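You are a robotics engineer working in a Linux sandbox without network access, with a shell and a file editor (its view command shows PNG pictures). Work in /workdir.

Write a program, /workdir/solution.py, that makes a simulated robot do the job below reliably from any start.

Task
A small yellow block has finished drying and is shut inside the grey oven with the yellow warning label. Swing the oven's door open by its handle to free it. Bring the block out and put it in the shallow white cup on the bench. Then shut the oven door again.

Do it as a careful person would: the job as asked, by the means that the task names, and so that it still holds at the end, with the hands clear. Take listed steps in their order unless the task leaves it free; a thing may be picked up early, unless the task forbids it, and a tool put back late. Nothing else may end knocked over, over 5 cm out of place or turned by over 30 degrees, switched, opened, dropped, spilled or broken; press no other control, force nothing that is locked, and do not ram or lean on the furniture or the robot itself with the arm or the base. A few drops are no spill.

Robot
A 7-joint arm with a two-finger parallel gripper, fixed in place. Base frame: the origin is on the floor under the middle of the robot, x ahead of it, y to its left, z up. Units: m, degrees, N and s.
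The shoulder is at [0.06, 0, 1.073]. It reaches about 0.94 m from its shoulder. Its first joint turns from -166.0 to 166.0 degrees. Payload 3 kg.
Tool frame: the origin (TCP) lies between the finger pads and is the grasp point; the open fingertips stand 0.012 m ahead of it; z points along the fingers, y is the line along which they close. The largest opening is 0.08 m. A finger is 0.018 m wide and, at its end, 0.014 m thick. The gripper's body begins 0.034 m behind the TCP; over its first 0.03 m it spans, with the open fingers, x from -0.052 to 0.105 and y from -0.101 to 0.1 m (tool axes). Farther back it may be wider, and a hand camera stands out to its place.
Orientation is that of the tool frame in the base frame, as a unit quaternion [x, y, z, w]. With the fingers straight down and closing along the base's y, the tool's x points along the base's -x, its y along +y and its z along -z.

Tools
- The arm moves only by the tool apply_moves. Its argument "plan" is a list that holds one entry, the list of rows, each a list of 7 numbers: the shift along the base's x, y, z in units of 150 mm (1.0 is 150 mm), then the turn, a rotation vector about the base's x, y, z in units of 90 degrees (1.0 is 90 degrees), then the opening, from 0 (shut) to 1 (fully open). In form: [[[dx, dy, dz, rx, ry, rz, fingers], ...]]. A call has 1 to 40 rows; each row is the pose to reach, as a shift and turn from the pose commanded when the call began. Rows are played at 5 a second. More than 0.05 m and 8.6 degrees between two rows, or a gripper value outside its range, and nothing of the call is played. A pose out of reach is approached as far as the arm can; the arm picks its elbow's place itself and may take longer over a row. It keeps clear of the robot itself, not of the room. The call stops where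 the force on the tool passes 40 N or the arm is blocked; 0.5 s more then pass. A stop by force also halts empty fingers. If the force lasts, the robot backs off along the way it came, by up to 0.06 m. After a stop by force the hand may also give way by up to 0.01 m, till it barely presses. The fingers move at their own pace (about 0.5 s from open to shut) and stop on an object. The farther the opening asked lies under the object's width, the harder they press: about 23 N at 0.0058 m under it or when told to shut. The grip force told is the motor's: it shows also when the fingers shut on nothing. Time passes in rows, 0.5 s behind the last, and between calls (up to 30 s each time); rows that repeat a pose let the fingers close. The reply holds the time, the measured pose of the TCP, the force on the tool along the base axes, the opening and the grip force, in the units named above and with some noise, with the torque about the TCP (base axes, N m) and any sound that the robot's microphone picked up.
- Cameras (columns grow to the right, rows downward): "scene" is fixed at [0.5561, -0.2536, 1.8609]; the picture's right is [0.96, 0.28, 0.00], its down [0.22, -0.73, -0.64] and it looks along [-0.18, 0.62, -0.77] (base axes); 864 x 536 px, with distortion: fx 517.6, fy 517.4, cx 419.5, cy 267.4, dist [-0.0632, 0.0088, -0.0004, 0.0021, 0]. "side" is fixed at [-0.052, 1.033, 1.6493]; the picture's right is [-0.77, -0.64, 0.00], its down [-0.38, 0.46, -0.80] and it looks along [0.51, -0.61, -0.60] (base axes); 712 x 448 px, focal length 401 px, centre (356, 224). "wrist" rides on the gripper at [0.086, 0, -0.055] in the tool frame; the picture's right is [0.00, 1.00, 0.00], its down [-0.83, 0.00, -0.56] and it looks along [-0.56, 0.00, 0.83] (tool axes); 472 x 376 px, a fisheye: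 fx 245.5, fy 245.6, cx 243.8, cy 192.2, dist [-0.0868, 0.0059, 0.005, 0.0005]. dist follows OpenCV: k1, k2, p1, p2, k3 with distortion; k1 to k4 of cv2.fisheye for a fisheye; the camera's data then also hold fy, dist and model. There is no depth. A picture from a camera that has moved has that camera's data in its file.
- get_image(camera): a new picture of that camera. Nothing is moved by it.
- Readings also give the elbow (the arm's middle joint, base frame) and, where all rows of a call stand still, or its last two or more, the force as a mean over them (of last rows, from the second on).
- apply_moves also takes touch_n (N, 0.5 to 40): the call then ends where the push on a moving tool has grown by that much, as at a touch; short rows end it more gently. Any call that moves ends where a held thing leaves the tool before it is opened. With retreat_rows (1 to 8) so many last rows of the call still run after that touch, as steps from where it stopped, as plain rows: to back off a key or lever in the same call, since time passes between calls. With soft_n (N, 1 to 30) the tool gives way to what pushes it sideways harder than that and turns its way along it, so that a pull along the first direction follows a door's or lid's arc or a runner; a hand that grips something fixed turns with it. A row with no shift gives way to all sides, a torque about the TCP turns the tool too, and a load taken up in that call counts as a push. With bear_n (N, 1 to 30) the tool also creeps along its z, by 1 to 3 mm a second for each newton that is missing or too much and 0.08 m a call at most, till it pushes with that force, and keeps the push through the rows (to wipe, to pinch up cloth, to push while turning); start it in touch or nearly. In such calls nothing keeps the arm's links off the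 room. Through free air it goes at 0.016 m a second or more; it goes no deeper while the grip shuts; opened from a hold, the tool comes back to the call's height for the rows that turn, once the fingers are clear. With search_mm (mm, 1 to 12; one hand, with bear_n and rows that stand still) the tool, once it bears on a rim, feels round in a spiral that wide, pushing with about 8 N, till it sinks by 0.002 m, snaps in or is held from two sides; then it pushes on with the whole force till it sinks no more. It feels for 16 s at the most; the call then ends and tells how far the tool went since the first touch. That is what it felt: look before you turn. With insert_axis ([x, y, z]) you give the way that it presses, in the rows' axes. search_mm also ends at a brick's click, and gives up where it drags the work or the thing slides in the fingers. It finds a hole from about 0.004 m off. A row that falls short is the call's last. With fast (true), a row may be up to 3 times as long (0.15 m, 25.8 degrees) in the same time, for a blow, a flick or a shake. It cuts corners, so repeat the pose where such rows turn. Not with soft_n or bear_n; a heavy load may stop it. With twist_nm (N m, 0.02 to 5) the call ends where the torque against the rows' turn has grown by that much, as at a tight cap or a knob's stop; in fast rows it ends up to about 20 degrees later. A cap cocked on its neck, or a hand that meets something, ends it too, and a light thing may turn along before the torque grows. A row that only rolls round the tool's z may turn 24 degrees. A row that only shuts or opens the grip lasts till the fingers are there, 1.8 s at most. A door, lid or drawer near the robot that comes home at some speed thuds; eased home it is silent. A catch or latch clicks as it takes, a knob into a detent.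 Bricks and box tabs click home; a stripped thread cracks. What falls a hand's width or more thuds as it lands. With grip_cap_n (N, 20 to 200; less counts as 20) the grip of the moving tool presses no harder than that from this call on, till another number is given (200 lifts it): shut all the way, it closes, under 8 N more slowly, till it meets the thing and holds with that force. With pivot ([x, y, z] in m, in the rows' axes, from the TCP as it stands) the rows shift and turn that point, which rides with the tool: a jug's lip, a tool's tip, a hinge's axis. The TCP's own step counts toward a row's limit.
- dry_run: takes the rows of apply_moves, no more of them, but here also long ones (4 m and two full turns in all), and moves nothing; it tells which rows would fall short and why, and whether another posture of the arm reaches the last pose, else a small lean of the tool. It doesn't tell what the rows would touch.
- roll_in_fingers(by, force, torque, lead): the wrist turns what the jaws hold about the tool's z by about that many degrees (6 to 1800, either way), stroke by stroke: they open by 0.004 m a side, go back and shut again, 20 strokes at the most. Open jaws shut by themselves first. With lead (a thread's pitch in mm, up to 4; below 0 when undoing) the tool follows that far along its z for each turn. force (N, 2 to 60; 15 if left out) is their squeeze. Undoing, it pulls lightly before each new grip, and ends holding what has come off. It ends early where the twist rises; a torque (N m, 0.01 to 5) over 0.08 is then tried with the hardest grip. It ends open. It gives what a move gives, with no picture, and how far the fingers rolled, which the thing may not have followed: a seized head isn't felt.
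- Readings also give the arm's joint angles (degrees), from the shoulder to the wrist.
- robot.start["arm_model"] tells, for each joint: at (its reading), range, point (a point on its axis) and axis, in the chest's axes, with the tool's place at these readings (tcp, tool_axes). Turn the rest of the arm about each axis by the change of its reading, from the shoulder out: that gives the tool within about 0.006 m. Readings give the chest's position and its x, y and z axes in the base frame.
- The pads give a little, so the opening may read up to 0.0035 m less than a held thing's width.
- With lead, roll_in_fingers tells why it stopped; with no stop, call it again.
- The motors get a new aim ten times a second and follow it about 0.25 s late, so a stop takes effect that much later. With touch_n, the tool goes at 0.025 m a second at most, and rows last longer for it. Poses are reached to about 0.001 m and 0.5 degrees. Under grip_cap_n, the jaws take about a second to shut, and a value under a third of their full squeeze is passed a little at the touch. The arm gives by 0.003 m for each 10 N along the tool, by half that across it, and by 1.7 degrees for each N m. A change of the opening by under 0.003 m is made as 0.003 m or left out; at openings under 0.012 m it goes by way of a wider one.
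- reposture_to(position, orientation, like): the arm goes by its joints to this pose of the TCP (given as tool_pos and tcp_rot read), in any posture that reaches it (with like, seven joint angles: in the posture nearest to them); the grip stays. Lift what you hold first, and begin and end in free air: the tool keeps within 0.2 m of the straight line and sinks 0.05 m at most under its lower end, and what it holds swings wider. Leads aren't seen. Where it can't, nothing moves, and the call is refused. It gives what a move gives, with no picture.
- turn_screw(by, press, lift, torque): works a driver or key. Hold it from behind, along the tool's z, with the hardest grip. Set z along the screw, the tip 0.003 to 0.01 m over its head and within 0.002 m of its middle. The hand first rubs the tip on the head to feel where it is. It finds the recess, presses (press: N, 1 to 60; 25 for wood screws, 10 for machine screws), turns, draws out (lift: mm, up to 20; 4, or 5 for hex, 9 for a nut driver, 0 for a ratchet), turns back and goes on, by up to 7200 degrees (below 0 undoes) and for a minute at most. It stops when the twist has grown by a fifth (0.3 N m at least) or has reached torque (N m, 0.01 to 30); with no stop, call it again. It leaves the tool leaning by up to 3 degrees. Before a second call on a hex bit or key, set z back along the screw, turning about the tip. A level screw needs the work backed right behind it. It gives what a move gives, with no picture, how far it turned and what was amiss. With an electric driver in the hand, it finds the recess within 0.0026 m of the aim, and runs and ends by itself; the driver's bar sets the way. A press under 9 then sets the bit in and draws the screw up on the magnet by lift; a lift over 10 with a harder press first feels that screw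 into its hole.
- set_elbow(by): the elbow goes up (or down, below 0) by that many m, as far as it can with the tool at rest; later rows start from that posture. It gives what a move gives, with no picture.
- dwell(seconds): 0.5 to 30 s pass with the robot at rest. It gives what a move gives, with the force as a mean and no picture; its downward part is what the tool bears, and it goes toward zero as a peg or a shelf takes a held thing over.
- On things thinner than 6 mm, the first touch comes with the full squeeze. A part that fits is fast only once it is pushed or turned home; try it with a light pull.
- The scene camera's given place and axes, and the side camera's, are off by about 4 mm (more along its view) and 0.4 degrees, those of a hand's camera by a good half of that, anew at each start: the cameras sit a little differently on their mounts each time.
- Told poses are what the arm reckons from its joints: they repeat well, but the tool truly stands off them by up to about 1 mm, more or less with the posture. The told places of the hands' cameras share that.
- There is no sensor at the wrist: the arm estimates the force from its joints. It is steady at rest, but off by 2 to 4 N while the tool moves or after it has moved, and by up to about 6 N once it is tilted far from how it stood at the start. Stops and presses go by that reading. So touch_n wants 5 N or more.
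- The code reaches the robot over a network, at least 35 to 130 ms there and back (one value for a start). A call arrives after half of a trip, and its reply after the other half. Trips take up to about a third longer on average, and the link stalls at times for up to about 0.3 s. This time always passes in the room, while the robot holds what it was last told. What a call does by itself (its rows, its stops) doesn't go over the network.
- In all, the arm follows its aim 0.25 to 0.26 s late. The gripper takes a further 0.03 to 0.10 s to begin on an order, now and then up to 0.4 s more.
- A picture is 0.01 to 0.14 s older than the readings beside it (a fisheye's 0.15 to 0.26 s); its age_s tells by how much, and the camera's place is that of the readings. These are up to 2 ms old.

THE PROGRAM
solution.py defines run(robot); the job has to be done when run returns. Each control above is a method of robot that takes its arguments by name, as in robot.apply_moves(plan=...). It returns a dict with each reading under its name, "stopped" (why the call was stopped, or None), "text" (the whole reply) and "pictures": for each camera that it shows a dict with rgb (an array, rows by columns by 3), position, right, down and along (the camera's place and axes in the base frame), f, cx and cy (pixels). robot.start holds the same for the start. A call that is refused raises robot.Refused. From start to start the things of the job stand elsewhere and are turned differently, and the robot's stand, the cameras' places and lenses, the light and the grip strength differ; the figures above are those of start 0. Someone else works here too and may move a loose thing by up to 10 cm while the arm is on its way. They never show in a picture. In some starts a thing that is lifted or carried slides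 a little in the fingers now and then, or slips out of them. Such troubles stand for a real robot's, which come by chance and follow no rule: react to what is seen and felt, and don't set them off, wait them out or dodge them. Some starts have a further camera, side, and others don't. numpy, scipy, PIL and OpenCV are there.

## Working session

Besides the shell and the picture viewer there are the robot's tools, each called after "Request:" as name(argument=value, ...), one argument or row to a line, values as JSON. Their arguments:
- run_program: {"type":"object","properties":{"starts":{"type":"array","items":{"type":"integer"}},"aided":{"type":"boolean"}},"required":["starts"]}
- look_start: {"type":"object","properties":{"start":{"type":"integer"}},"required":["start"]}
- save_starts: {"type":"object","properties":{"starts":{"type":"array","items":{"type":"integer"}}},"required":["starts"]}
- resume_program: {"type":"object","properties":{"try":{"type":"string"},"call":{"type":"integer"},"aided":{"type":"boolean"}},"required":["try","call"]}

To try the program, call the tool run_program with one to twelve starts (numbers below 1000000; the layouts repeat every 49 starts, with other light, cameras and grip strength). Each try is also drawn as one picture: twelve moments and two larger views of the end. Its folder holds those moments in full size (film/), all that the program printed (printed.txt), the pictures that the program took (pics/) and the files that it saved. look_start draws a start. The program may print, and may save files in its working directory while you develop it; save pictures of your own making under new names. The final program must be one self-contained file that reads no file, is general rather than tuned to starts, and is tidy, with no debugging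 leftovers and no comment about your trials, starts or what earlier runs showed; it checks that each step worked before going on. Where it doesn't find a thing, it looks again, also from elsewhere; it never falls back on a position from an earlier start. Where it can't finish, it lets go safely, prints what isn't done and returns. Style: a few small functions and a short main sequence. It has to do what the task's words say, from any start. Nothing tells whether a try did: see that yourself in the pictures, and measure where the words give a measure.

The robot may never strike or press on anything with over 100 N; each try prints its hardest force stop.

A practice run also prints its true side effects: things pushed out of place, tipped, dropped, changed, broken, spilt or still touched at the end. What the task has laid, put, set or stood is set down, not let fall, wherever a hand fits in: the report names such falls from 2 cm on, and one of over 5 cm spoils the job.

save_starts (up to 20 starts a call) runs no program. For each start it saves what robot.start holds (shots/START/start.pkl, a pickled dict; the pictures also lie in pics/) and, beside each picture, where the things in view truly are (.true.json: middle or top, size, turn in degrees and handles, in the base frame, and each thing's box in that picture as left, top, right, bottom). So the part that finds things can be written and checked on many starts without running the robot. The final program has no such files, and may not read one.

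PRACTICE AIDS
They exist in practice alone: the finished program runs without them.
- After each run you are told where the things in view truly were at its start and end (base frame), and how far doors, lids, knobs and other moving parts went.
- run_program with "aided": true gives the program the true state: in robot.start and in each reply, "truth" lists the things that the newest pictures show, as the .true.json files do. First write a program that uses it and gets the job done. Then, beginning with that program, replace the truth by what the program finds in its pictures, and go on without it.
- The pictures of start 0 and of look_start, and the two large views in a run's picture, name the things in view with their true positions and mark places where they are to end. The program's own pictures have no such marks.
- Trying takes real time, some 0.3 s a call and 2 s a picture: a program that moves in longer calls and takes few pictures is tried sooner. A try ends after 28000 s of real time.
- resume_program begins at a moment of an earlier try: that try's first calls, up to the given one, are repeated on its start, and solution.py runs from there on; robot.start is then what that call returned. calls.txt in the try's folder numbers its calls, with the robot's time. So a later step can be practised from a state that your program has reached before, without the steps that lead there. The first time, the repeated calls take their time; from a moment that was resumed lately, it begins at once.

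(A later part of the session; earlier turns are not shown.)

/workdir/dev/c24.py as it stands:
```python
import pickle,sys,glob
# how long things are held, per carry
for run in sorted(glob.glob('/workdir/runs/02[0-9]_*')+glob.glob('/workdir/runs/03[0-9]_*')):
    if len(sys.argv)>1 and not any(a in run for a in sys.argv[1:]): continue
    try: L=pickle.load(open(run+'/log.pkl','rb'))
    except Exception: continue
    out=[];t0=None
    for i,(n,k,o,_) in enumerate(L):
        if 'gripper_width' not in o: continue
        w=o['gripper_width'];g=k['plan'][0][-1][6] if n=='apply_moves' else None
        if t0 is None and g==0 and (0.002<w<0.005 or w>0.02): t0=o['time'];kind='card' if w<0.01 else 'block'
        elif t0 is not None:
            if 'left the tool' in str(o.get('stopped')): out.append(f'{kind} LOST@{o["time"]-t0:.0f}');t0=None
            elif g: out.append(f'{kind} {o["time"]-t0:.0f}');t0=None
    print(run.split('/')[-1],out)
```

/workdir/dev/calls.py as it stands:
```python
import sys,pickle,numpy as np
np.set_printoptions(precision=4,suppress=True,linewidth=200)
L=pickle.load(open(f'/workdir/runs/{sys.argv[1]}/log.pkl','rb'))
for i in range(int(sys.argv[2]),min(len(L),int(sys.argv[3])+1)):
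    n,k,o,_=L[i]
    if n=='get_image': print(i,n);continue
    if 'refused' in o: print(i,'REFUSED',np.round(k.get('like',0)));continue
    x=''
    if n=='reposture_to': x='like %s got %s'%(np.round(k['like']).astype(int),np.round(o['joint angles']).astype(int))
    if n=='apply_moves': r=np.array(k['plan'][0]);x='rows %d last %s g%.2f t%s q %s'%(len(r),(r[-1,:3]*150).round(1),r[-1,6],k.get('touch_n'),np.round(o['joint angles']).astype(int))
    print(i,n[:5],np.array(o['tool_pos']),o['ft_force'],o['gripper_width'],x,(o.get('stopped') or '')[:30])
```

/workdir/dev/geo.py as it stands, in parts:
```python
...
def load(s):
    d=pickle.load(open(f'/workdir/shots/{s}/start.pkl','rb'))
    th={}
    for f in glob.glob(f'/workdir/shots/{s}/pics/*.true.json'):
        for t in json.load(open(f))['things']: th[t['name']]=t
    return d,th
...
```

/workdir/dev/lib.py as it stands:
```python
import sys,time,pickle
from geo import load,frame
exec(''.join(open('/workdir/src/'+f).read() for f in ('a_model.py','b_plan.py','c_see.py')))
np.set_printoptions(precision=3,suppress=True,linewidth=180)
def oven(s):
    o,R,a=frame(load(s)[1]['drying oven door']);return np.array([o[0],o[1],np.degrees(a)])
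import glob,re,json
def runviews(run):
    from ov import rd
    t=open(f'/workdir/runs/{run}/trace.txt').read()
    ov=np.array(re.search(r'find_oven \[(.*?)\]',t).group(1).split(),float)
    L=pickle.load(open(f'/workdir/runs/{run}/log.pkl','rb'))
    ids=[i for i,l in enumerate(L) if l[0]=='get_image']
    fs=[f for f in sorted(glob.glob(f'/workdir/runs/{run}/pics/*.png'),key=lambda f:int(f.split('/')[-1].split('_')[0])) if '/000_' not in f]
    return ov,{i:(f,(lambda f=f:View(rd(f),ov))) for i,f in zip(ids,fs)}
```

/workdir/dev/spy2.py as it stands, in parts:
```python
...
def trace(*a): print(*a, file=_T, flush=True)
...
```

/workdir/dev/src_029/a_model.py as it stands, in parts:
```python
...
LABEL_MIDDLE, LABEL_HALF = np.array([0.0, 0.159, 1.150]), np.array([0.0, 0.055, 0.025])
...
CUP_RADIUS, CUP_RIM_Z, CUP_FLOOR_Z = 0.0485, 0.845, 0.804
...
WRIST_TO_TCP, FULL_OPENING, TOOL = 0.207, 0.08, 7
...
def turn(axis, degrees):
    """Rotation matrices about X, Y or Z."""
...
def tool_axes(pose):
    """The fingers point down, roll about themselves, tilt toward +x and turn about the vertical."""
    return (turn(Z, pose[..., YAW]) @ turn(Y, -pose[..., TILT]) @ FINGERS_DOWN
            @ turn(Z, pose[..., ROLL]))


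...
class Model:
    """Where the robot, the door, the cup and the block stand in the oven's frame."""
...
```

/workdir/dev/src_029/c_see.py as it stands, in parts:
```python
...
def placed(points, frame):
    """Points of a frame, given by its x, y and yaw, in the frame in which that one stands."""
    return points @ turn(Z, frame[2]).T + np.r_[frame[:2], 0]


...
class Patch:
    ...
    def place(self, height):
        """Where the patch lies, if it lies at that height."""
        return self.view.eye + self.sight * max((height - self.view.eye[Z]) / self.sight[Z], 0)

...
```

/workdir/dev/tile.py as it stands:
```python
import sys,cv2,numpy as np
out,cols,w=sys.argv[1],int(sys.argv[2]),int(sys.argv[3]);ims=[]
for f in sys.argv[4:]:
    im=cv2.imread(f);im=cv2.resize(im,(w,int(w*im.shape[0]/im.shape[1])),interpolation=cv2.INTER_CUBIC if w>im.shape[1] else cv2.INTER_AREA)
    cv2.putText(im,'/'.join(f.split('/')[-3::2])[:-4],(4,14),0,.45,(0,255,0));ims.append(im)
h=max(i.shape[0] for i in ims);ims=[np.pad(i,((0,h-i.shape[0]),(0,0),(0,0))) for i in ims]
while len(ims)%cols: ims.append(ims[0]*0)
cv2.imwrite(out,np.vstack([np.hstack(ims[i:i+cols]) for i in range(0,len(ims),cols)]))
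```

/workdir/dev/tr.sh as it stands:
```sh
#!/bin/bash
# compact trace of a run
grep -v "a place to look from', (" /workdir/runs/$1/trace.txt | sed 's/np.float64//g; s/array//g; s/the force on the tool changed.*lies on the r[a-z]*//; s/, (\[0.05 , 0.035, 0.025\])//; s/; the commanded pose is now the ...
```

Request:
run_program(
  starts=[148,75,67,92,132,138,107,98],
)

```text
start 148: the program ran to its end; ended at 615 s after 325 calls; force stops 0; side effects: glue cup tipped; glue cup was pushed out of place; sample was pushed out of place; picture: runs/031_start148/film.png
truly, at the start (base frame, m): drying oven door middle [0.869, 0.152, 1.073], turned to 0.0 degrees (shut 0.0, open 110.0); glue cup top [0.802, 0.45, 0.804], turned 108.0 degrees
truly, at the end (base frame, m): drying oven door middle [0.869, 0.152, 1.073], turned to -0.0 degrees (shut 0.0, open 110.0); glue block middle [0.751, 0.543, 0.828], turned 77.0 degrees; glue cup top [0.773, 0.537, 0.844], turned -134.0 degrees; small made-up carton middle [1.168, 0.19, 1.47], turned -90.0 degrees; drying oven power switch middle [0.873, 0.3, 0.864], turned to -12.0 degrees (shut -12.0, open 12.0)
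truly, parts that move: drying oven door turns from 0 (shut) to 110 (open) degrees: 0 at the start, 0 to 103.9 on the way, -0 at the end; drying oven power switch turns from -12 (shut) to 12 (open) degrees: -12 at the start, -12 to -12 on the way, -12 at the end; sample balance side door slides from 0 (shut) to 108 (open) mm: 0 at the start, 0 to 0 on the way, 0 at the end; sample balance tare button slides from 0 (shut) to 2 (open) mm: -0 at the start, -0 to -0 on the way, -0 at the end; pressure gauge needle turns from 0 (shut) to 270 (open) degrees: -0 at the start, -0 to -0 on the way, -0 at the end; pump button slides from 0 (shut) to 3 (open) mm: -0 at the start, -0 to -0 on the way, -0 at the end; drying oven wall switch turns from -12 (shut) to 12 (open) degrees: 12 at the start, 12 to 12 on the way, 12 at the end; sample clamp lever turns from 0 (shut) to 80 (open) degrees: 0 at the start, 0 to 0 on the way, 0 at the end
Trouble with the block: no cardboard sample is to be seen
Trouble with the block: the arm was stopped on its way: stopped in row 6: the held thing left the tool; the commanded pose is now the measured one
The block has slipped from the fingers.
Trouble with the block: the block lies out of reach
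Trouble with the block: the block lies out of reach
Trouble with the block: the block is nowhere to be seen
Trouble with the block: the block lies out of reach
Trouble with the block: the block lies out of reach
Trouble with the block: the block is nowhere to be seen
The block lies in the cup and the oven is shut.

start 75: the program ran to its end; ended at 250 s after 133 calls; force stops 0; side effects: none; picture: runs/031_start75/film.png
truly, at the start (base frame, m): drying oven door middle [0.819, 0.102, 1.073], turned to 0.0 degrees (shut 0.0, open 110.0); glue cup top [0.631, 0.682, 0.804], turned -128.0 degrees
truly, at the end (base frame, m): drying oven door middle [0.819, 0.102, 1.073], turned to -0.0 degrees (shut 0.0, open 110.0); glue block middle [0.628, 0.678, 0.816], turned -136.0 degrees; glue cup top [0.628, 0.679, 0.804], turned -127.0 degrees; small made-up carton front flap middle [1.044, 0.14, 1.554], turned to 100.0 degrees (shut 0.0, open 150.0); small made-up carton middle [1.118, 0.14, 1.47], turned -90.0 degrees
truly, parts that move: drying oven door turns from 0 (shut) to 110 (open) degrees: 0 at the start, 0 to 104 on the way, -0 at the end; small made-up carton front flap turns from 0 (shut) to 150 (open) degrees: 100 at the start, 100 to 100 on the way, 100 at the end; drying oven power switch turns from -12 (shut) to 12 (open) degrees: -12 at the start, -12 to -12 on the way, -12 at the end; sample balance side door slides from 0 (shut) to 108 (open) mm: 0 at the start, 0 to 0 on the way, 0 at the end; sample balance tare button slides from 0 (shut) to 2 (open) mm: -0 at the start, -0 to -0 on the way, -0 at the end; small made-up carton right flap turns from 0 (shut) to 150 (open) degrees: 100 at the start, 100 to 100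 on the way, 100 at the end; meter switch turns from -12 (shut) to 12 (open) degrees: -12 at the start, -12 to -12 on the way, -12 at the end; small made-up carton left flap turns from 0 (shut) to 150 (open) degrees: 100 at the start, 100 to 100 on the way, 100 at the end
The block lies in the cup and the oven is shut.

start 67: the program ran to its end; ended at 278 s after 150 calls; force stops 0; side effects: none; picture: runs/031_start67/film.png
truly, at the start (base frame, m): drying oven door middle [0.769, 0.102, 1.073], turned to 0.0 degrees (shut 0.0, open 110.0); glue cup top [0.591, 0.666, 0.804], turned -108.0 degrees
truly, at the end (base frame, m): drying oven door middle [0.769, 0.102, 1.073], turned to 0.0 degrees (shut 0.0, open 110.0); glue block middle [0.586, 0.66, 0.816], turned -161.0 degrees; small made-up carton front flap middle [0.994, 0.14, 1.554], turned to 100.0 degrees (shut 0.0, open 150.0); small made-up carton middle [1.068, 0.14, 1.47], turned -90.0 degrees; drying oven power switch middle [0.773, 0.25, 0.864], turned to -12.0 degrees (shut -12.0, open 12.0)
truly, parts that move: drying oven door turns from 0 (shut) to 110 (open) degrees: 0 at the start, 0 to 104.8 on the way, 0 at the end; small made-up carton front flap turns from 0 (shut) to 150 (open) degrees: 100 at the start, 100 to 100 on the way, 100 at the end; drying oven power switch turns from -12 (shut) to 12 (open) degrees: -12 at the start, -12 to -12 on the way, -12 at the end; small made-up carton right flap turns from 0 (shut) to 150 (open) degrees: 100 at the start, 100 to 100 on the way, 100 at the end; sample balance side door slides from 0 (shut) to 108 (open) mm: 0 at the start, 0 to 0 on the way, 0 at the end; sample balance tare button slides from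 0 (shut) to 2 (open) mm: -0 at the start, -0 to -0 on the way, -0 at the end; sample clamp lever turns from 0 (shut) to 80 (open) degrees: 0 at the start, 0 to 0 on the way, 0 at the end; meter switch turns from -12 (shut) to 12 (open) degrees: -12 at the start, -12 to -12 on the way, -12 at the end
The block lies in the cup and the oven is shut.

start 92: the program ran to its end; ended at 572 s after 306 calls; force stops 1, the hardest at 41 N; side effects: glue cup tipped; glue cup was pushed out of place; glue cup was dropped, not set down; picture: runs/031_start92/film.png
truly, at the start (base frame, m): drying oven door middle [0.769, 0.152, 1.073], turned to 0.0 degrees (shut 0.0, open 110.0); glue cup top [0.708, 0.525, 0.804], turned -146.0 degrees
truly, at the end (base frame, m): drying oven door middle [0.555, -0.108, 1.073], turned to 104.8 degrees (shut 0.0, open 110.0); glue block middle [0.734, 0.18, 0.823], turned 91.0 degrees; glue cup top [0.769, 0.179, 0.844], turned -94.0 degrees; glue cup middle [0.751, 0.178, 0.846], turned -94.0 degrees; drying oven power switch middle [0.773, 0.3, 0.864], turned to -12.0 degrees (shut -12.0, open 12.0); board sample middle [0.588, -0.18, 0.802], turned -90.0 degrees; sample balance side door middle [0.849, 0.588, 0.992], slid to 0.0 (shut 0.0, open 0.108)
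truly, parts that move: drying oven door turns from 0 (shut) to 110 (open) degrees: 0 at the start, 0 to 104.8 on the way, 104.8 at the end; drying oven power switch turns from -12 (shut) to 12 (open) degrees: -12 at the start, -12 to -12 on the way, -12 at the end; sample balance side door slides from 0 (shut) to 108 (open) mm: 0 at the start, 0 to 0 on the way, 0 at the end; sample balance tare button slides from 0 (shut) to 2 (open) mm: -0 at the start, -0 to -0 on the way, -0 at the end; pressure gauge needle turns from 0 (shut) to 270 (open) degrees: -0 at the start, -0 to -0 on the way, -0 at the end; drying oven wall switch turns from -12 (shut) to 12 (open) degrees: 12 at the start, 12 to 12 on the way, 12 at the end; meter switch turns from -12 (shut) to 12 (open) degrees: -12 at the start, -12 to -12 on the way, -12 at the end; reject carton right flap turns from 0 (shut) to 150 (open) degrees: 140 at the start, 140 to 140 on the way, 140 at the end
Trouble with the block: the block is nowhere to be seen
Trouble with the block: the block is nowhere to be seen
Trouble with the block: the block is nowhere to be seen
Trouble with the block: the arm was stopped on its way: the force on the tool passed its limit at 41 N (the readings are from after the stop); the commanded pose is now the measured one
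Trouble with the block: the arm was stopped on its way: stopped in row 4: the force on the tool changed by as much as was asked; the commanded pose now lies on the row's line, as far along as the tool got
Trouble with the block: the arm was stopped on its way: stopped in row 4: the force on the tool changed by as much as was asked; the commanded pose now lies on the row's line, as far along as the tool got
Trouble with the block: the arm was stopped on its way: stopped in row 4: the force on the tool changed by as much as was asked; the commanded pose now lies on the row's line, as far along as the tool got
Trouble with the block: the arm was stopped on its way: stopped in row 4: the force on the tool changed by as much as was asked; the commanded pose now lies on the row's line, as far along as the tool got
Trouble with the block: the arm was stopped on its way: stopped in row 4: the force on the tool changed by as much as was asked; the commanded pose now lies on the row's line, as far along as the tool got
Not done: put the block into the cup, shut the door (the block has not been seen in the cup).

start 132: the program ran to its end; ended at 277 s after 146 calls; force stops 0; side effects: none; picture: runs/031_start132/film.png
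truly, at the start (base frame, m): drying oven door middle [0.348, 0.518, 1.073], turned to 0.0 degrees (shut 0.0, open 110.0); glue cup top [0.016, 0.591, 0.804], turned 128.0 degrees; small made-up carton front flap middle [0.31, 0.744, 1.554], turned to 100.0 degrees (shut 0.0, open 150.0); small made-up carton middle [0.31, 0.818, 1.47], turned 0.0 degrees
truly, at the end (base frame, m): drying oven door middle [0.348, 0.518, 1.073], turned to -0.0 degrees (shut 0.0, open 110.0); glue block middle [0.018, 0.593, 0.816], turned -43.0 degrees; glue cup top [0.02, 0.592, 0.804], turned 130.0 degrees; small made-up carton front flap middle [0.31, 0.744, 1.554], turned to 100.0 degrees (shut 0.0, open 150.0); small made-up carton middle [0.31, 0.818, 1.47], turned 0.0 degrees; drying oven power switch middle [0.2, 0.523, 0.864], turned to -12.0 degrees (shut -12.0, open 12.0)
truly, parts that move: drying oven door turns from 0 (shut) to 110 (open) degrees: 0 at the start, 0 to 84 on the way, -0 at the end; small made-up carton front flap turns from 0 (shut) to 150 (open) degrees: 100 at the start, 100 to 100 on the way, 100 at the end; small made-up carton left flap turns from 0 (shut) to 150 (open) degrees: 100 at the start, 100 to 100 on the way, 100 at the end; small made-up carton right flap turns from 0 (shut) to 150 (open) degrees: 100 at the start, 100 to 100 on the way, 100 at the end; drying oven power switch turns from -12 (shut) to 12 (open) degrees: -12 at the start, -12 to -12 on the way, -12 at the end; sample balance side door slides from 0 (shut) to 108 (open) mm: 0 at the start, 0 to 0 on the way, 0 at the end; sample balance tare button slides from 0 (shut) to 2 (open) mm: -0 at the start, -0 to -0 on the way, -0 at the end; small made-up carton back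 flap turns from 0 (shut) to 150 (open) degrees: 100 at the start, 100 to 100 on the way, 100 at the end
The block lies in the cup and the oven is shut.

start 138: the program ran to its end; ended at 324 s after 163 calls; force stops 0; side effects: none; picture: runs/031_start138/film.png
truly, at the start (base frame, m): drying oven door middle [0.769, -0.198, 1.073], turned to 0.0 degrees (shut 0.0, open 110.0); glue cup top [0.81, 0.118, 0.804], turned -134.0 degrees
truly, at the end (base frame, m): drying oven door middle [0.769, -0.198, 1.073], turned to 0.0 degrees (shut 0.0, open 110.0); glue block middle [0.809, 0.118, 0.816], turned 136.0 degrees; glue cup top [0.809, 0.118, 0.804], turned -133.0 degrees; small made-up carton front flap middle [0.994, -0.16, 1.554], turned to 100.0 degrees (shut 0.0, open 150.0); small made-up carton middle [1.068, -0.16, 1.47], turned -90.0 degrees
truly, parts that move: drying oven door turns from 0 (shut) to 110 (open) degrees: 0 at the start, 0 to 88.6 on the way, 0 at the end; small made-up carton front flap turns from 0 (shut) to 150 (open) degrees: 100 at the start, 100 to 100 on the way, 100 at the end; drying oven power switch turns from -12 (shut) to 12 (open) degrees: -12 at the start, -12 to -12 on the way, -12 at the end; sample balance side door slides from 0 (shut) to 108 (open) mm: 0 at the start, 0 to 0 on the way, 0 at the end; sample balance tare button slides from 0 (shut) to 2 (open) mm: -0 at the start, -0 to -0 on the way, -0 at the end; small made-up carton left flap turns from 0 (shut) to 150 (open) degrees: 100 at the start, 100 to 100 on the way, 100 at the end
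The block lies in the cup and the oven is shut.

start 107: the program ran to its end; ended at 276 s after 154 calls; force stops 1, the hardest at 40 N; side effects: none; picture: runs/031_start107/film.png
truly, at the start (base frame, m): drying oven door middle [0.613, 0.262, 1.073], turned to 0.0 degrees (shut 0.0, open 110.0); glue cup top [0.288, 0.482, 0.804], turned 50.0 degrees
truly, at the end (base frame, m): drying oven door middle [0.613, 0.262, 1.073], turned to -0.0 degrees (shut 0.0, open 110.0); glue block middle [0.288, 0.476, 0.816], turned 125.0 degrees; glue cup top [0.288, 0.477, 0.804], turned 49.0 degrees; small made-up carton middle [0.798, 0.501, 1.47], turned -45.0 degrees; drying oven power switch middle [0.511, 0.37, 0.864], turned to -12.0 degrees (shut -12.0, open 12.0)
truly, parts that move: drying oven door turns from 0 (shut) to 110 (open) degrees: 0 at the start, 0 to 92 on the way, -0 at the end; sample balance side door slides from 0 (shut) to 108 (open) mm: 0 at the start, 0 to 0 on the way, 0 at the end; drying oven power switch turns from -12 (shut) to 12 (open) degrees: -12 at the start, -12 to -12 on the way, -12 at the end; sample balance tare button slides from 0 (shut) to 2 (open) mm: -0 at the start, -0 to -0 on the way, -0 at the end; meter switch turns from -12 (shut) to 12 (open) degrees: -12 at the start, -12 to -12 on the way, -12 at the end
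Trouble with the block: the arm was stopped on its way: stopped in row 6: the held thing left the tool; the commanded pose is now the measured one
The block has slipped from the fingers.
Trouble with the block: the arm was stopped on its way: stopped in row 7: the held thing left the tool; the commanded pose is now the measured one
The block has slipped from the fingers.
The block lies in the cup and the oven is shut.

start 98: the program ran to its end; ended at 215 s after 116 calls; force stops 0; side effects: none; picture: runs/031_start98/film.png
truly, at the start (base frame, m): drying oven door middle [0.613, 0.545, 1.073], turned to 0.0 degrees (shut 0.0, open 110.0); glue cup top [0.385, 0.721, 0.804], turned -179.0 degrees
truly, at the end (base frame, m): drying oven door middle [0.613, 0.545, 1.073], turned to -0.0 degrees (shut 0.0, open 110.0); glue block middle [0.382, 0.718, 0.816], turned 4.0 degrees; glue cup top [0.38, 0.719, 0.804], turned -178.0 degrees; small made-up carton middle [0.798, 0.783, 1.47], turned -45.0 degrees
truly, parts that move: drying oven door turns from 0 (shut) to 110 (open) degrees: 0 at the start, 0 to 100.3 on the way, -0 at the end; drying oven power switch turns from -12 (shut) to 12 (open) degrees: -12 at the start, -12 to -12 on the way, -12 at the end; sample balance side door slides from 0 (shut) to 108 (open) mm: 0 at the start, 0 to 0 on the way, 0 at the end; sample balance tare button slides from 0 (shut) to 2 (open) mm: -0 at the start, -0 to -0 on the way, -0 at the end
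The block lies in the cup and the oven is shut.
```

```bash
cd /workdir; python dev/c24.py 031_; dev/tr.sh 031_start92 190 | sed -n 5,50p; echo; dev/tr.sh 031_start148 190 | sed -n 5,62p
```

```text
031_start107 ['block 19', 'block LOST@3', 'block LOST@3', 'block 20']
031_start132 ['block 19', 'block 23']
031_start138 ['block 20', 'block 22']
031_start148 ['card 59', 'block 20', 'block LOST@3', 'block 30']
031_start67 ['block 20', 'block 28']
031_start75 ['block 19', 'block 21']
031_start92 ['block 21', 'block 26']
031_start98 ['block 19', 'block 24']
12 plan ('swing the door', ((0.9), [105.0, 1.178, 37.229, 36.151, 37.123, 9.719, 0.87, 0.882], [39, 7, -11, 99, -16, 40, 28])) 2.3s
29 pull_handle ('Fmax 6', 0.0398) 3.6s
34 spot_door ((105.6), (([  0.001,  -0.002, 104.868]), (0.054953698204652554)), 'believed 105.0') 0.1s
39 spot_block (([0.152, 0.165, 1.032]), 136) 0.0s
43 spot_block (([0.152, 0.165, 1.032]), 136) 0.0s
43 plan ('draw the block forward', ((1.1), [-27.636, 70.752, -9.809, 0.036, -0.033, -0.028, 1.0, 0.06], [76, 22, -70, 119, -99, 24, -61])) 3.1s
  STOP 50 apply_moves 5 stopped in row 7:  [2.4, 2.3, -1.2] 0.0357
54 stroke ('Fmax 6', 0.0357) 1.6s
59 spot_block (([0.064, 0.17 , 1.032]), 135) 0.1s
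59 plan ('take the block', ((3.2), [2.183, 2.91, 48.647, -0.427, 29.863, 2.032, 0.005], [59, 26, -45, 99, -37, 44, 87])) 1.2s
72 take_block ('Fmax 5', 0.0345) 1.5s
72 plan ('set the block down', ((2.9), [-0.134, 0.412, -22.503, -11.097, 0.0], [71, 32, -39, 112, -31, 27, 89])) 0.8s
  STOP 77 apply_moves 6 stopped in row 14:  [1.8, 1.0, -0.6] 0.0345
79 put_block ('Fmax 3', 0.0435) 2.5s
84 spot_cup [-0.054  0.584  0.845] 0.0s
84 spot_block (([-0.131,  0.412,  0.812]), 155) 0.1s
84 plan ('take the block', ((0.4), [-2.234, -0.045, 17.676, -0.401, 90.0, 0.61, 0.004], [58, 29, -26, 106, -4, 39, 64])) 1.5s
94 take_block ('Fmax 3', 0.0345) 2.1s
94 plan ('set the block down', ((2.2), [-0.054, 0.584, 61.939, -2.476, 0.0], [36, 59, 4, 52, 3, 56, -26])) 0.8s
99 spot_cup [-0.057  0.584  0.845] 0.0s
103 put_block ('Fmax 4', 0.0377) 2.5s
108 spot_cup None 0.0s
108 spot_block None 0.0s
112 spot_block (([-0.126, -0.081,  0.812]), 76) 0.0s
120 spot_cup None 0.0s
120 spot_block None 0.0s
127 spot_block None 0.0s
131 spot_block None 0.1s
135 spot_block None 0.0s
141 spot_block None 0.0s
145 spot_block None 0.0s
149 spot_block None 0.0s
155 spot_block (([-0.117, -0.077,  0.812]), 80) 0.0s
166 spot_cup None 0.0s
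166 spot_block None 0.1s
173 spot_block None 0.0s
177 spot_block None 0.1s
181 spot_block None 0.0s
187 spot_block None 0.1s
191 spot_block None 0.0s
195 spot_block None 0.0s
199 spot_block None 0.0s
203 spot_block None 0.0s
207 spot_block None 0.1s
211 spot_block None 0.0s
216 spot_block None 0.1s

12 plan ('swing the door', ((1.0), [105.0, 1.178, 50.005, 37.929, 46.368, 11.788, 9.933, -3.361], [65, 25, -47, 92, 13, 22, 8])) 2.4s
29 pull_handle ('Fmax 9', 0.0399) 3.9s
34 spot_door ((107.4), (([  0.004,  -0.002, 105.684]), (0.17646739448030832)), 'believed 105.0') 0.1s
38 spot_block (([0.197, 0.062, 1.032]), 96) 0.1s
42 spot_block (([0.2  , 0.06 , 1.032]), 97) 0.1s
42 plan ('draw the block forward', None) 2.7s
50 spot_card [-0.166 -0.323  0.988] 0.0s
50 plan ('draw the block forward', ((1.8), [-29.913, 81.766, 7.132, 0.004, 0.035, -0.049, 1.0, 0.083], [-8, 19, 35, 113, -113, 65, -39])) 3.5s
50 plan ('draw the block forward', ((1.6), [-27.976, 76.649, 7.169, 0.004, 0.042, -0.049, 1.0, 0.069], [-1, 16, 26, 114, -107, 57, -41])) 3.4s
50 plan ('draw the block forward', ((1.5), [-27.819, 73.209, 6.196, 0.004, 0.012, -0.043, 1.0, 0.06], [-14, 17, 41, 115, -106, 58, -45])) 3.2s
50 plan ('slide the card', ((3.1), [25.0, 0.217], [-85, 65, 64, 95, -64, 39, -1])) 0.9s
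  STOP 56 apply_moves 5 stopped in row 5:  [-0.7, -1.8, 0.5] 0.0599
63 spot_card [-0.256 -0.322 -0.495] 0.0s
63 slide_card ('Fmax 6', 0.0799) 4.2s
63 plan ('take the card', ((0.5), [0.657], [-107, 62, 47, 119, 97, 49, -88])) 0.5s
86 stroke ('Fmax 6', 0.0035) 1.9s
98 rake_with_card ('Fmax 6', 0.0302) 5.9s
104 spot_card None 0.1s
108 spot_card None 0.1s
112 spot_card None 0.1s
116 spot_block (([0.077, 0.161, 1.032]), 93) 0.0s
116 plan ('take the block', ((4.4), [-1.389, -0.223, 42.302, 0.166, 38.824, -2.51, 0.004], [3, 27, 4, 92, -15, 20, 16])) 1.1s
128 take_block ('Fmax 7', 0.0496) 1.6s
128 plan ('set the block down', ((1.6), [-0.134, 0.315, 23.759, -6.586, 0.0], [10, 31, 9, 112, -25, 1, 17])) 0.8s
  STOP 133 apply_moves 6 stopped in row 14:  [-1.6, -2.0, 0.6] 0.0496
135 put_block ('Fmax 4', 0.0585) 2.3s
140 spot_cup [-0.066  0.501  0.845] 0.0s
140 spot_block (([-0.133,  0.315,  0.812]), 113) 0.0s
140 plan ('take the block', ((0.5), [-2.5, 0.159, 17.596, -0.408, 90.0, 0.827, 0.004], [45, 41, -26, 84, -1, 58, 92])) 1.3s
  STOP 150 apply_moves None stopped in row 6: the held thing left the tool [-0.8, -0.4, -1.4] 0.0
150 take_block TROUBLE the arm was stopped on its way: stopped in row 6: the held thing left the tool
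155 spot_cup [-0.065  0.501  0.845] 0.0s
155 spot_block (([-0.145,  0.308,  0.812]), 159) 0.1s
155 plan ('take the block', ((0.4), [-2.24, -0.043, 17.649, -0.49, 90.0, 0.456, 0.004], [36, 31, -15, 101, -9, 36, 52])) 1.5s
165 take_block ('Fmax 4', 0.0344) 1.7s
165 plan ('set the block down', ((2.5), [-0.065, 0.501, 26.599, 1.962, 0.0], [31, 63, 1, 46, -3, 51, 7])) 0.7s
169 spot_cup [-0.06   0.507  0.845] 0.0s
169 plan ('set the block down', ((2.6), [-0.06, 0.507, 27.552, 3.668, 0.0], [31, 65, 1, 44, -3, 50, 6])) 0.8s
173 spot_cup [-0.06   0.506  0.845] 0.0s
177 put_block ('Fmax 5', 0.0378) 5.0s
182 spot_cup None 0.0s
182 spot_block None 0.0s
186 spot_block (([-0.105, -0.065,  0.825]), 49, ([0.035, 0.025, 0.05 ])) 0.0s
193 spot_cup None 0.0s
193 spot_block None 0.1s
197 spot_block None 0.0s
201 spot_block (([0.544, 0.597, 0.812]), 72) 0.2s
201 plan ('a place to look from', None) 0.4s
202 spot_cup None 0.0s
202 spot_block (([0.534, 0.594, 0.812]), 127) 0.1s
202 plan ('take the block', None) 1.5s
202 plan ('a place to look from', None) 0.4s
203 spot_cup None 0.1s
203 spot_block (([0.502, 0.658, 0.812]), 14) 0.2s
203 plan ('take the block', None) 1.4s
203 plan ('a place to look from', None) 0.4s
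204 spot_cup None 0.1s
204 spot_block None 0.1s
```

```bash
cd /workdir; python dev/calls.py 031_start92 94 108 | cut -c1-200;python dev/calls.py 031_start148 169 180 | cut -c1-200; python dev/calls.py 031_start148 84 104 | cut -c1-200; ls runs/031_start92/pics runs/031_start148/pics | tr '\n' ' ' | sed 's/[0-9]*_[a-z]*.json//g'
```

```text
94 apply [0.6336 0.3524 0.9315] [2.0, 0.1, -2.4] 0.0345 rows 10 last [  0.1   0.2 100.2] g0.00 tNone q [ 57  29 -25 106  -5  39  65] 
95 repos [0.6365 0.4123 0.9689] [1.0, 0.1, -0.7] 0.0345 like [ 53  30 -18  97  -3  44  47] got [ 53  30 -18  97  -4  44  48] 
96 repos [0.6341 0.4654 1.0115] [1.7, 0.1, -1.0] 0.0345 like [ 50  31 -12  88  -1  49  29] got [ 50  31 -11  88  -1  49  29] 
97 repos [0.635  0.4519 0.9432] [0.6, 0.8, -0.8] 0.0345 like [40 42 -1 75 -6 66 -1] got [40 42 -1 74 -6 66 -1] 
98 repos [0.713  0.5244 0.9291] [-0.2, 0.0, -0.7] 0.0345 like [ 36  59   4  52   3  56 -26] got [ 35  59   5  52   3  55 -25] 
99 get_image
100 apply [0.7095 0.5245 0.8489] [0.3, 0.8, -0.3] 0.0345 rows 12 last [ -3.4   0.1 -80.3] g0.00 t10 q [ 35  65   5  53   2  48 -26] 
101 apply [0.7097 0.5243 0.8246] [0.8, 1.3, 4.1] 0.0345 rows 14 last [  0.    0.  -27.1] g0.00 t6 q [ 35  68   5  51   2  47 -26] 
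102 apply [0.7097 0.5243 0.8247] [1.0, 0.5, 0.1] 0.0375 rows 3 last [0. 0. 0.] g0.54 tNone q [ 35  68   5  52   2  47 -26] 
103 apply [0.7091 0.5242 0.9258] [0.7, 1.9, -1.9] 0.0377 rows 11 last [  0.    0.  104.1] g0.54 tNone q [ 35  58   5  53   2  55 -25] 
104 apply [0.7094 0.5241 0.9258] [-0.2, 1.3, -1.6] 0.0382 rows 3 last [0. 0. 0.] g1.00 tNone q [ 35  59   5  53   2  55 -25] 
105 repos [0.5986 0.4781 0.9283] [1.2, 2.1, -1.8] 0.0384 like [ 51  40  -7  82 -19  62 -39] got [ 50  40  -5  81 -21  62 -38] 
106 repos [0.5717 0.6087 1.1025] [2.1, -0.5, -2.5] 0.0386 like [ 57  36  -2  70 -40  59 -52] got [ 57  36  -1  70 -40  59 -52] 
107 repos [0.6378 0.5518 0.9297] [1.7, 1.0, -2.5] 0.0386 like [ 58  51  -9  70 -51  56 -77] got [ 57  51  -9  70 -51  56 -76] 
108 get_image
169 get_image
170 repos [0.7161 0.5772 1.0402] [-0.2, -2.0, -1.2] 0.0344 like [38 57  7 45 -9 52  5] got [40 57  4 44 -6 52  4] 
171 repos [0.729  0.5476 1.0103] [-0.6, -0.4, -1.3] 0.0344 like [39 57  2 46 -3 54  6] got [38 57  4 46 -5 54  7] 
172 repos [0.8046 0.4482 0.9292] [-1.0, -1.1, -0.7] 0.0344 like [31 65  1 44 -3 50  6] got [30 65  2 43 -4 50  6] 
173 get_image
174 apply [0.8041 0.4467 0.8494] [-0.6, -1.2, -0.1] 0.0344 rows 12 last [ -0.3  -1.4 -79.9] g0.00 t10 q [31 72  1 41 -4 45  7] 
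175 apply [0.8041 0.447  0.8262] [-0.1, -1.1, 4.5] 0.0344 rows 14 last [  0.    0.  -27.1] g0.00 t6 q [31 76  1 37 -4 45  7] 
176 apply [0.804  0.447  0.8263] [0.2, -1.0, 0.8] 0.0378 rows 3 last [0. 0. 0.] g0.54 tNone q [31 76  1 38 -4 45  7] 
177 apply [0.8037 0.4466 0.9254] [-0.2, -1.6, -2.7] 0.0378 rows 11 last [  0.   0. 103.] g0.54 tNone q [31 65  2 44 -4 50  7] 
178 apply [0.8041 0.4467 0.9254] [0.0, -1.7, -2.4] 0.0381 rows 3 last [0. 0. 0.] g1.00 tNone q [31 65  2 44 -4 50  7] 
179 repos [0.6562 0.6138 1.0291] [-0.7, -1.1, -0.8] 0.0382 like [ 46  52   3  53 -20  52 -21] got [ 46  52   3  54 -20  52 -21] 
180 repos [0.7008 0.5512 1.049 ] [-2.2, -2.3, -0.2] 0.0382 like [ 49  47  -6  61 -35  50 -49] got [ 49  47  -6  61 -35  50 -49] 
84 apply [0.8335 0.1618 1.0677] [-1.6, -5.4, 3.0] 0.0035 rows 27 last [-133.5  111.9  -15.3] g0.00 tNone q [  -3   36   30   93 -119   64  -44] 
85 apply [0.8332 0.1627 1.0777] [-3.3, -3.1, -1.0] 0.0035 rows 2 last [ 0.   0.  12.9] g0.00 tNone q [  -4   35   30   93 -117   63  -46] 
86 apply [0.7363 0.1632 1.0915] [-2.4, -4.5, -0.6] 0.0035 rows 6 last [-96.7   1.7  13.6] g0.00 tNone q [  -4   18   31  113 -112   65  -39] 
87 repos [0.7439 0.1337 1.2263] [-3.3, -4.5, -1.3] 0.0034 like [ -4  12  30 101 -86  66 -45] got [ -7  12  32 101 -87  66 -45] 
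88 repos [0.7165 0.1337 1.3588] [-2.6, -3.1, -2.2] 0.0034 like [ -4   5  29  88 -61  67 -51] got [ -9   5  33  88 -61  67 -51] 
89 repos [0.6559 0.1614 1.4963] [-1.9, -3.1, -1.7] 0.0034 like [ -4  -1  28  75 -35  68 -56] got [-10  -2  32  76 -35  67 -57] 
90 repos [0.701  0.0567 1.4266] [-1.8, -2.0, -0.4] 0.0034 like [-30   4  40  74 -15  70 -62] got [-16   3  25  74 -13  69 -63] 
91 repos [ 0.7109 -0.0615  1.3974] [-0.6, -2.0, -0.4] 0.0034 like [-56  10  53  73   5  72 -67] got [-53  10  50  72   6  72 -68] 
92 repos [ 0.679  -0.1887  1.4219] [-1.1, -2.2, -0.2] 0.0034 like [-81  15  66  72  25  74 -73] got [-79  15  63  71  27  75 -74] 
93 repos [ 0.6824 -0.3282  1.2682] [-1.8, -3.0, -1.2] 0.0034 like [-89  30  62  87  51  64 -77] got [-88  30  61  86  52  64 -77] 
94 repos [ 0.6352 -0.4278  1.075 ] [-3.0, -3.6, -1.1] 0.0034 like [-96  44  58 102  77  54 -82] got [-96  45  58 101  77  54 -82] 
95 repos [ 0.5522 -0.4187  0.8629] [-3.6, -3.7, -0.7] 0.0034 like [-104   59   53  116  103   44  -86] got [-102   57   52  116  104   45  -86] 
96 apply [ 0.5545 -0.4191  0.8034] [-4.0, -4.5, 1.9] 0.0034 rows 10 last [  2.7  -0.4 -60.4] g0.00 tNone q [-99  65  48 113 111  47 -96] 
97 apply [ 0.5546 -0.4189  0.8025] [-4.3, -4.6, 0.1] 0.0302 rows 3 last [0. 0. 0.] g0.38 tNone q [-99  65  48 113 111  47 -96] 
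98 apply [ 0.4952 -0.4112  0.8028] [-3.2, -5.0, -0.9] 0.0302 rows 7 last [-59.5   7.8   0.1] g0.38 tNone q [-106   61   47  121  108   50  -95] 
99 apply [ 0.4953 -0.4112  0.8028] [-3.2, -4.8, -0.8] 0.0799 rows 3 last [0. 0. 0.] g1.00 tNone q [-106   61   47  121  108   50  -95] 
100 repos [ 0.469  -0.4629  0.8287] [-3.1, -3.8, -1.7] 0.0799 like [-109   55   49  120  110   43  -77] got [-108   54   47  121  111   44  -76] 
101 repos [ 0.4373 -0.508   0.8577] [-3.2, -3.9, 0.2] 0.0799 like [-112   49   51  119  113   35  -60] got [-111   48   49  120  114   37  -59] 
102 repos [ 0.5293 -0.4713  0.9175] [-2.6, -3.5, -1.1] 0.0799 like [-103   45   59  114  118   18  -26] got [-102   43   57  114  119   19  -25] 
103 repos [ 0.5935 -0.3681  0.9601] [-4.0, -3.7, -0.4] 0.0799 like [-95  42  67 111 131  -1   4] got [-95  42  67 111 132  -1   3] 
104 get_image
runs/031_start148/pics:  000_scene.png  000_side.png  000_wrist.png  005_wrist.png  010_wrist.png  015_wrist.png  043_wrist.png  049_wrist.png  054_wrist.png  065_wrist.png  082_wrist.png  131_wrist.png  136_wrist.png  140_wrist.png  145_wrist.png  154_wrist.png  172_wrist.png  179_wrist.png  189_wrist.png  196_wrist.png  204_wrist.png  209_wrist.png  219_wrist.png  224_wrist.png  231_wrist.png  236_wrist.png  240_wrist.png  241_wrist.png  242_wrist.png  243_wrist.png  247_wrist.png  252_wrist.png  257_wrist.png  261_wrist.png  265_wrist.png  270_wrist.png  275_wrist.png  279_wrist.png  284_wrist.png  288_wrist.png  289_wrist.png  290_wrist.png  291_wrist.png  295_wrist.png  299_wrist.png  304_wrist.png  305_wrist.png  309_wrist.png  315_wrist.png  319_wrist.png  327_wrist.png  331_wrist.png  335_wrist.png  340_wrist.png  344_wrist.png  372_wrist.png  runs/031_start92/pics:  000_scene.png  000_side.png  000_wrist.png  005_wrist.png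  010_wrist.png  015_wrist.png  044_wrist.png  051_wrist.png  056_wrist.png  077_wrist.png  088_wrist.png  108_wrist.png  115_wrist.png  126_wrist.png  137_wrist.png  142_wrist.png  151_wrist.png  159_wrist.png  163_wrist.png  168_wrist.png  174_wrist.png  179_wrist.png  183_wrist.png  190_wrist.png  202_wrist.png  210_wrist.png  214_wrist.png  218_wrist.png  225_wrist.png  229_wrist.png  234_wrist.png  238_wrist.png  242_wrist.png  247_wrist.png  251_wrist.png  256_wrist.png  261_wrist.png  267_wrist.png  273_wrist.png  283_wrist.png  293_wrist.png  297_wrist.png  301_wrist.png  306_wrist.png  316_wrist.png  328_wrist.png  338_wrist.png  347_wrist.png 
```

```bash
cd /workdir; cat > dev/c28.py <<'EOF'
import pickle,sys,glob,re,numpy as np
from scipy.spatial.transform import Rotation as R
for run in sorted(glob.glob('/workdir/runs/02[0-9]_*')+glob.glob('/workdir/runs/03[0-9]_*')):
    if len(sys.argv)>1 and not any(a in run for a in sys.argv[1:]): continue
    try: L=pickle.load(open(run+'/log.pkl','rb'))
    except Exception: continue
    prev=None;zg=None
    for i,(n,k,o,_) in enumerate(L):
        if n!='apply_moves' or 'gripper_width' not in o: continue
        g=k['plan'][0][-1][6];w=o['gripper_width']
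        if prev and g==0 and prev[0]>0 and w>0.02: zg=o['tool_pos'][2]
        if prev and prev[0]==0 and g>0 and prev[1]>0.02 and o['tool_pos'][2]<0.86 and L[i-3][0]=='get_image' or (prev and prev[0]==0 and g>0 and prev[1]>0.02 and o['tool_pos'][2]<0.86 and L[i-4][0]=='get_image'):
            tilt=np.degrees(np.arccos(-R.from_quat(o['tcp_rot']).as_matrix()[2,2]))
            nxt=L[i+1][2]
            print(run.split('/')[-1],'grip z %.4f release z %.4f tilt %4.1f held %.4f asked %.4f got %.4f then %.4f'%(zg,o['tool_pos'][2],tilt,prev[1],g*.08,w,nxt['gripper_width']),'F',prev[2]['ft_force'],o['ft_force'])
        prev=(g,w,o)
EOF
python dev/c28.py
```

```text
020_start8 grip z 0.8202 release z 0.8345 tilt  1.2 held 0.0342 asked 0.0432 got 0.0431 then 0.0431 F [0.5, -1.3, 0.3] [0.4, -1.4, -1.3]
021_start2 grip z 0.8200 release z 0.8250 tilt  1.0 held 0.0343 asked 0.0433 got 0.0413 then 0.0437 F [-0.6, -0.1, 2.6] [-0.4, 0.3, 4.1]
021_start37 grip z 0.8206 release z 0.8257 tilt  0.7 held 0.0343 asked 0.0433 got 0.0422 then 0.0435 F [-0.4, 0.8, 0.6] [0.8, 0.3, 0.2]
021_start6 grip z 0.8206 release z 0.8258 tilt  7.8 held 0.0343 asked 0.0433 got 0.0417 then 0.0437 F [1.6, 0.6, 5.7] [1.3, 0.7, 1.5]
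024_start73 grip z 0.8199 release z 0.8269 tilt  1.0 held 0.0345 asked 0.0435 got 0.0435 then 0.0435 F [-0.6, 1.2, 2.2] [-0.3, 0.9, 0.3]
024_start74 grip z 0.8203 release z 0.8252 tilt  1.6 held 0.0343 asked 0.0433 got 0.0415 then 0.0432 F [-1.2, -2.1, 3.1] [-0.2, -1.8, -1.0]
024_start78 grip z 0.8206 release z 0.8272 tilt  7.1 held 0.0342 asked 0.0432 got 0.0432 then 0.0432 F [-0.8, -0.1, 4.0] [0.1, -0.5, -0.2]
024_start81 grip z 0.8203 release z 0.8278 tilt  1.6 held 0.0343 asked 0.0433 got 0.0433 then 0.0433 F [1.4, -0.5, 0.3] [1.3, -0.6, -0.7]
024_start88 grip z 0.8198 release z 0.8273 tilt  7.2 held 0.0346 asked 0.0436 got 0.0422 then 0.0433 F [1.1, 0.0, 2.5] [1.8, 0.3, -0.7]
025_start109 grip z 0.8203 release z 0.8263 tilt  1.5 held 0.0343 asked 0.0433 got 0.0423 then 0.0433 F [0.3, -1.2, 1.9] [-0.1, -1.0, 3.5]
025_start61 grip z 0.8207 release z 0.8255 tilt  0.4 held 0.0342 asked 0.0432 got 0.0420 then 0.0433 F [1.5, -0.9, 0.7] [0.5, -0.3, 0.9]
025_start62 grip z 0.8205 release z 0.8255 tilt  0.5 held 0.0345 asked 0.0435 got 0.0428 then 0.0435 F [0.5, -1.1, 1.1] [-0.1, -1.5, 1.5]
025_start68 grip z 0.8198 release z 0.8249 tilt  1.0 held 0.0345 asked 0.0435 got 0.0417 then 0.0435 F [-1.3, 1.3, 3.3] [-0.9, 2.0, -0.8]
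025_start83 grip z 0.8198 release z 0.8244 tilt  1.2 held 0.0347 asked 0.0437 got 0.0413 then 0.0436 F [2.6, -0.5, -1.4] [3.1, 0.4, 0.1]
029_start83 grip z 0.8202 release z 0.8257 tilt  0.9 held 0.0347 asked 0.0437 got 0.0419 then 0.0436 F [1.2, 0.6, 1.4] [1.6, 0.9, 0.6]
029_start89 grip z 0.8203 release z 0.8272 tilt  6.3 held 0.0345 asked 0.0435 got 0.0432 then 0.0435 F [-0.1, 0.4, 0.2] [-0.6, 0.5, 1.2]
030_start103 grip z 0.8205 release z 0.8274 tilt  0.3 held 0.0343 asked 0.0433 got 0.0423 then 0.0434 F [0.1, 2.1, 1.2] [0.5, 2.5, 0.3]
030_start60 grip z 0.8206 release z 0.8299 tilt  2.4 held 0.0341 asked 0.0433 got 0.0432 then 0.0432 F [-1.4, -1.3, 3.4] [-0.5, -1.4, 1.8]
031_start107 grip z 0.8208 release z 0.8275 tilt 14.5 held 0.0343 asked 0.0433 got 0.0398 then 0.0433 F [-0.6, -0.1, 0.8] [-1.7, -0.8, 2.1]
031_start132 grip z 0.8210 release z 0.8278 tilt 13.2 held 0.0345 asked 0.0435 got 0.0413 then 0.0435 F [-0.2, 0.6, -0.5] [-1.2, 0.3, 1.5]
031_start138 grip z 0.8213 release z 0.8285 tilt 10.0 held 0.0343 asked 0.0433 got 0.0433 then 0.0433 F [-0.2, 1.1, -2.4] [0.3, 0.6, -3.0]
031_start148 grip z 0.8207 release z 0.8263 tilt 21.3 held 0.0344 asked 0.0434 got 0.0378 then 0.0378 F [-0.1, -1.1, 4.5] [0.2, -1.0, 0.8]
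031_start67 grip z 0.8204 release z 0.8309 tilt 19.7 held 0.0345 asked 0.0435 got 0.0429 then 0.0436 F [-2.8, -0.2, -1.1] [-0.5, 2.4, 2.1]
031_start75 grip z 0.8208 release z 0.8361 tilt 28.2 held 0.0343 asked 0.0437 got 0.0432 then 0.0436 F [0.2, 0.0, 2.3] [-0.2, 0.6, 4.1]
031_start92 grip z 0.8202 release z 0.8247 tilt 15.4 held 0.0345 asked 0.0435 got 0.0375 then 0.0377 F [0.8, 1.3, 4.1] [1.0, 0.5, 0.1]
031_start98 grip z 0.8211 release z 0.8288 tilt 14.3 held 0.0347 asked 0.0437 got 0.0396 then 0.0436 F [-0.2, -2.0, -0.3] [0.3, -1.8, 4.9]
```

```bash
cd /workdir/dev; cat > c29.py <<'EOF'
from lib import *
m=Model(np.array([.06,0,1.073]));m.cup=np.array([0,0,CUP_RIM_Z])
def clr(z,tilt,gap):
    pose=np.array([0,0,z,0,tilt,0,0,gap]);A=tool_axes(pose);b=m.balls;t=b.link==TOOL
    P=(b.place[t]+np.outer(b.side[t],[0,gap/2,0]))@A.T+pose[:3]
    off=np.hypot(P[:,0],P[:,1])-CUP_RADIUS
    f=np.hypot(off,np.maximum(P[:,2]-CUP_RIM_Z+.003,0))-.003-b.radius[t]
    return f[b.side[t]!=0].min()*1000,f[b.side[t]==0].min()*1000
for r in [(.8250,1,.0413),(.8257,.7,.0422),(.8244,1.2,.0413),(.8263,1.5,.0423),(.8258,7.8,.0417),(.8273,7.2,.0422),(.8275,14.5,.0398),(.8278,13.2,.0413),(.8263,21.3,.0378),(.8309,19.7,.0429),(.8247,15.4,.0375),(.8288,14.3,.0396),(.8361,28,.0432)]:
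    print(r,np.round(clr(*r),1))
EOF
python c29.py
```

```text
(0.825, 1, 0.0413) [ 2.7 13.8]
(0.8257, 0.7, 0.0422) [ 3.2 14.6]
(0.8244, 1.2, 0.0413) [ 2.1 13.2]
(0.8263, 1.5, 0.0423) [ 3.2 15. ]
(0.8258, 7.8, 0.0417) [ 2.2 13.1]
(0.8273, 7.2, 0.0422) [ 2.9 14.8]
(0.8275, 14.5, 0.0398) [ 2.6 12.9]
(0.8278, 13.2, 0.0413) [ 2.9 13.6]
(0.8263, 21.3, 0.0378) [0.  9.5]
(0.8309, 19.7, 0.0429) [ 1.9 14.5]
(0.8247, 15.4, 0.0375) [0.5 9.9]
(0.8288, 14.3, 0.0396) [ 3.8 14.2]
(0.8361, 28, 0.0432) [ 2.  16.4]
```

```bash
cd /workdir/dev; cat > c30.py <<'EOF'
from lib import *
E=[]
for run in sorted(glob.glob('/workdir/runs/02[0-9]_*')+glob.glob('/workdir/runs/03[0-9]_*')):
    if len(sys.argv)>1 and not any(a in run for a in sys.argv[1:]): continue
    try: t=open(run+'/trace.txt').read();ov=np.array(re.search(r'find_oven \[(.*?)\]',t).group(1).split(),float)
    except Exception: continue
    s=int(run.split('start')[1]);tr=oven(s%49)
    e=np.r_[(np.r_[ov[:2]-tr[:2],0]@turn(Z,tr[2]))[:2]*1000,ov[2]-tr[2]]
    lab=(placed(LABEL_MIDDLE,ov)-placed(LABEL_MIDDLE,tr))@turn(Z,tr[2])*1000
    if not any(s==x[0] for x in E): E.append((s,e));print(run.split('/')[-1],e.round(1),'label',lab[:2].round(1))
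A=np.array([e for _,e in E]);print(A.mean(0),A.std(0))
EOF
python c30.py; python tile.py /workdir/dev/t.png 3 470 ../runs/031_start148/pics/082_wrist.png ../runs/031_start148/pics/131_wrist.png ../runs/031_start148/pics/010_wrist.png
```

```text
020_start2 [-2.  -1.  -0.3] label [-1.2 -1. ]
020_start8 [-2.  -1.  -0.4] label [-0.9 -1. ]
021_start37 [ 0.  -1.   0.2] label [-0.5 -1. ]
021_start6 [-1.4 -0.  -0.2] label [-0.9 -0. ]
024_start60 [-1.  1. -0.] label [-1.  1.]
024_start73 [ 0.   0.  -0.2] label [ 0.7 -0. ]
024_start74 [-1.   0.  -0.5] label [ 0.4 -0. ]
024_start78 [ 0.   2.8 -0.1] label [0.2 2.8]
024_start81 [-2.   0.  -0.2] label [-1.6 -0. ]
024_start88 [ 0.   0.  -0.4] label [ 1.1 -0. ]
025_start103 [ 1.  -3.   0.2] label [ 0.5 -3. ]
025_start109 [ 1.   2.  -0.1] label [1.2 2. ]
025_start61 [-3.   0.  -0.4] label [-1.8 -0. ]
025_start62 [-1.  -1.   0.1] label [-1.3 -1. ]
025_start68 [ 5.  -2.   0.1] label [ 4.7 -2. ]
025_start83 [ 3.   3.  -0.1] label [3.2 3. ]
025_start89 [ 1.   1.  -0.4] label [2. 1.]
025_start99 [-1.   2.  -0.1] label [-0.8  2. ]
031_start107 [-4.2  1.4 -0.7] label [-2.2  1.4]
031_start132 [-3.  -2.  -0.4] label [-1.8 -2. ]
031_start138 [-4.   1.  -0.1] label [-3.8  1. ]
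031_start148 [-6.  0. -1.] label [-3.3 -0. ]
031_start67 [-2.   0.  -0.1] label [-1.8 -0. ]
031_start75 [-5.   1.  -0.8] label [-2.9  1. ]
031_start92 [-1.   0.  -0.5] label [ 0.4 -0. ]
031_start98 [-3.5 -0.7  0.2] label [-4.  -0.7]
[-1.238  0.136 -0.235] [2.367 1.414 0.298]
```

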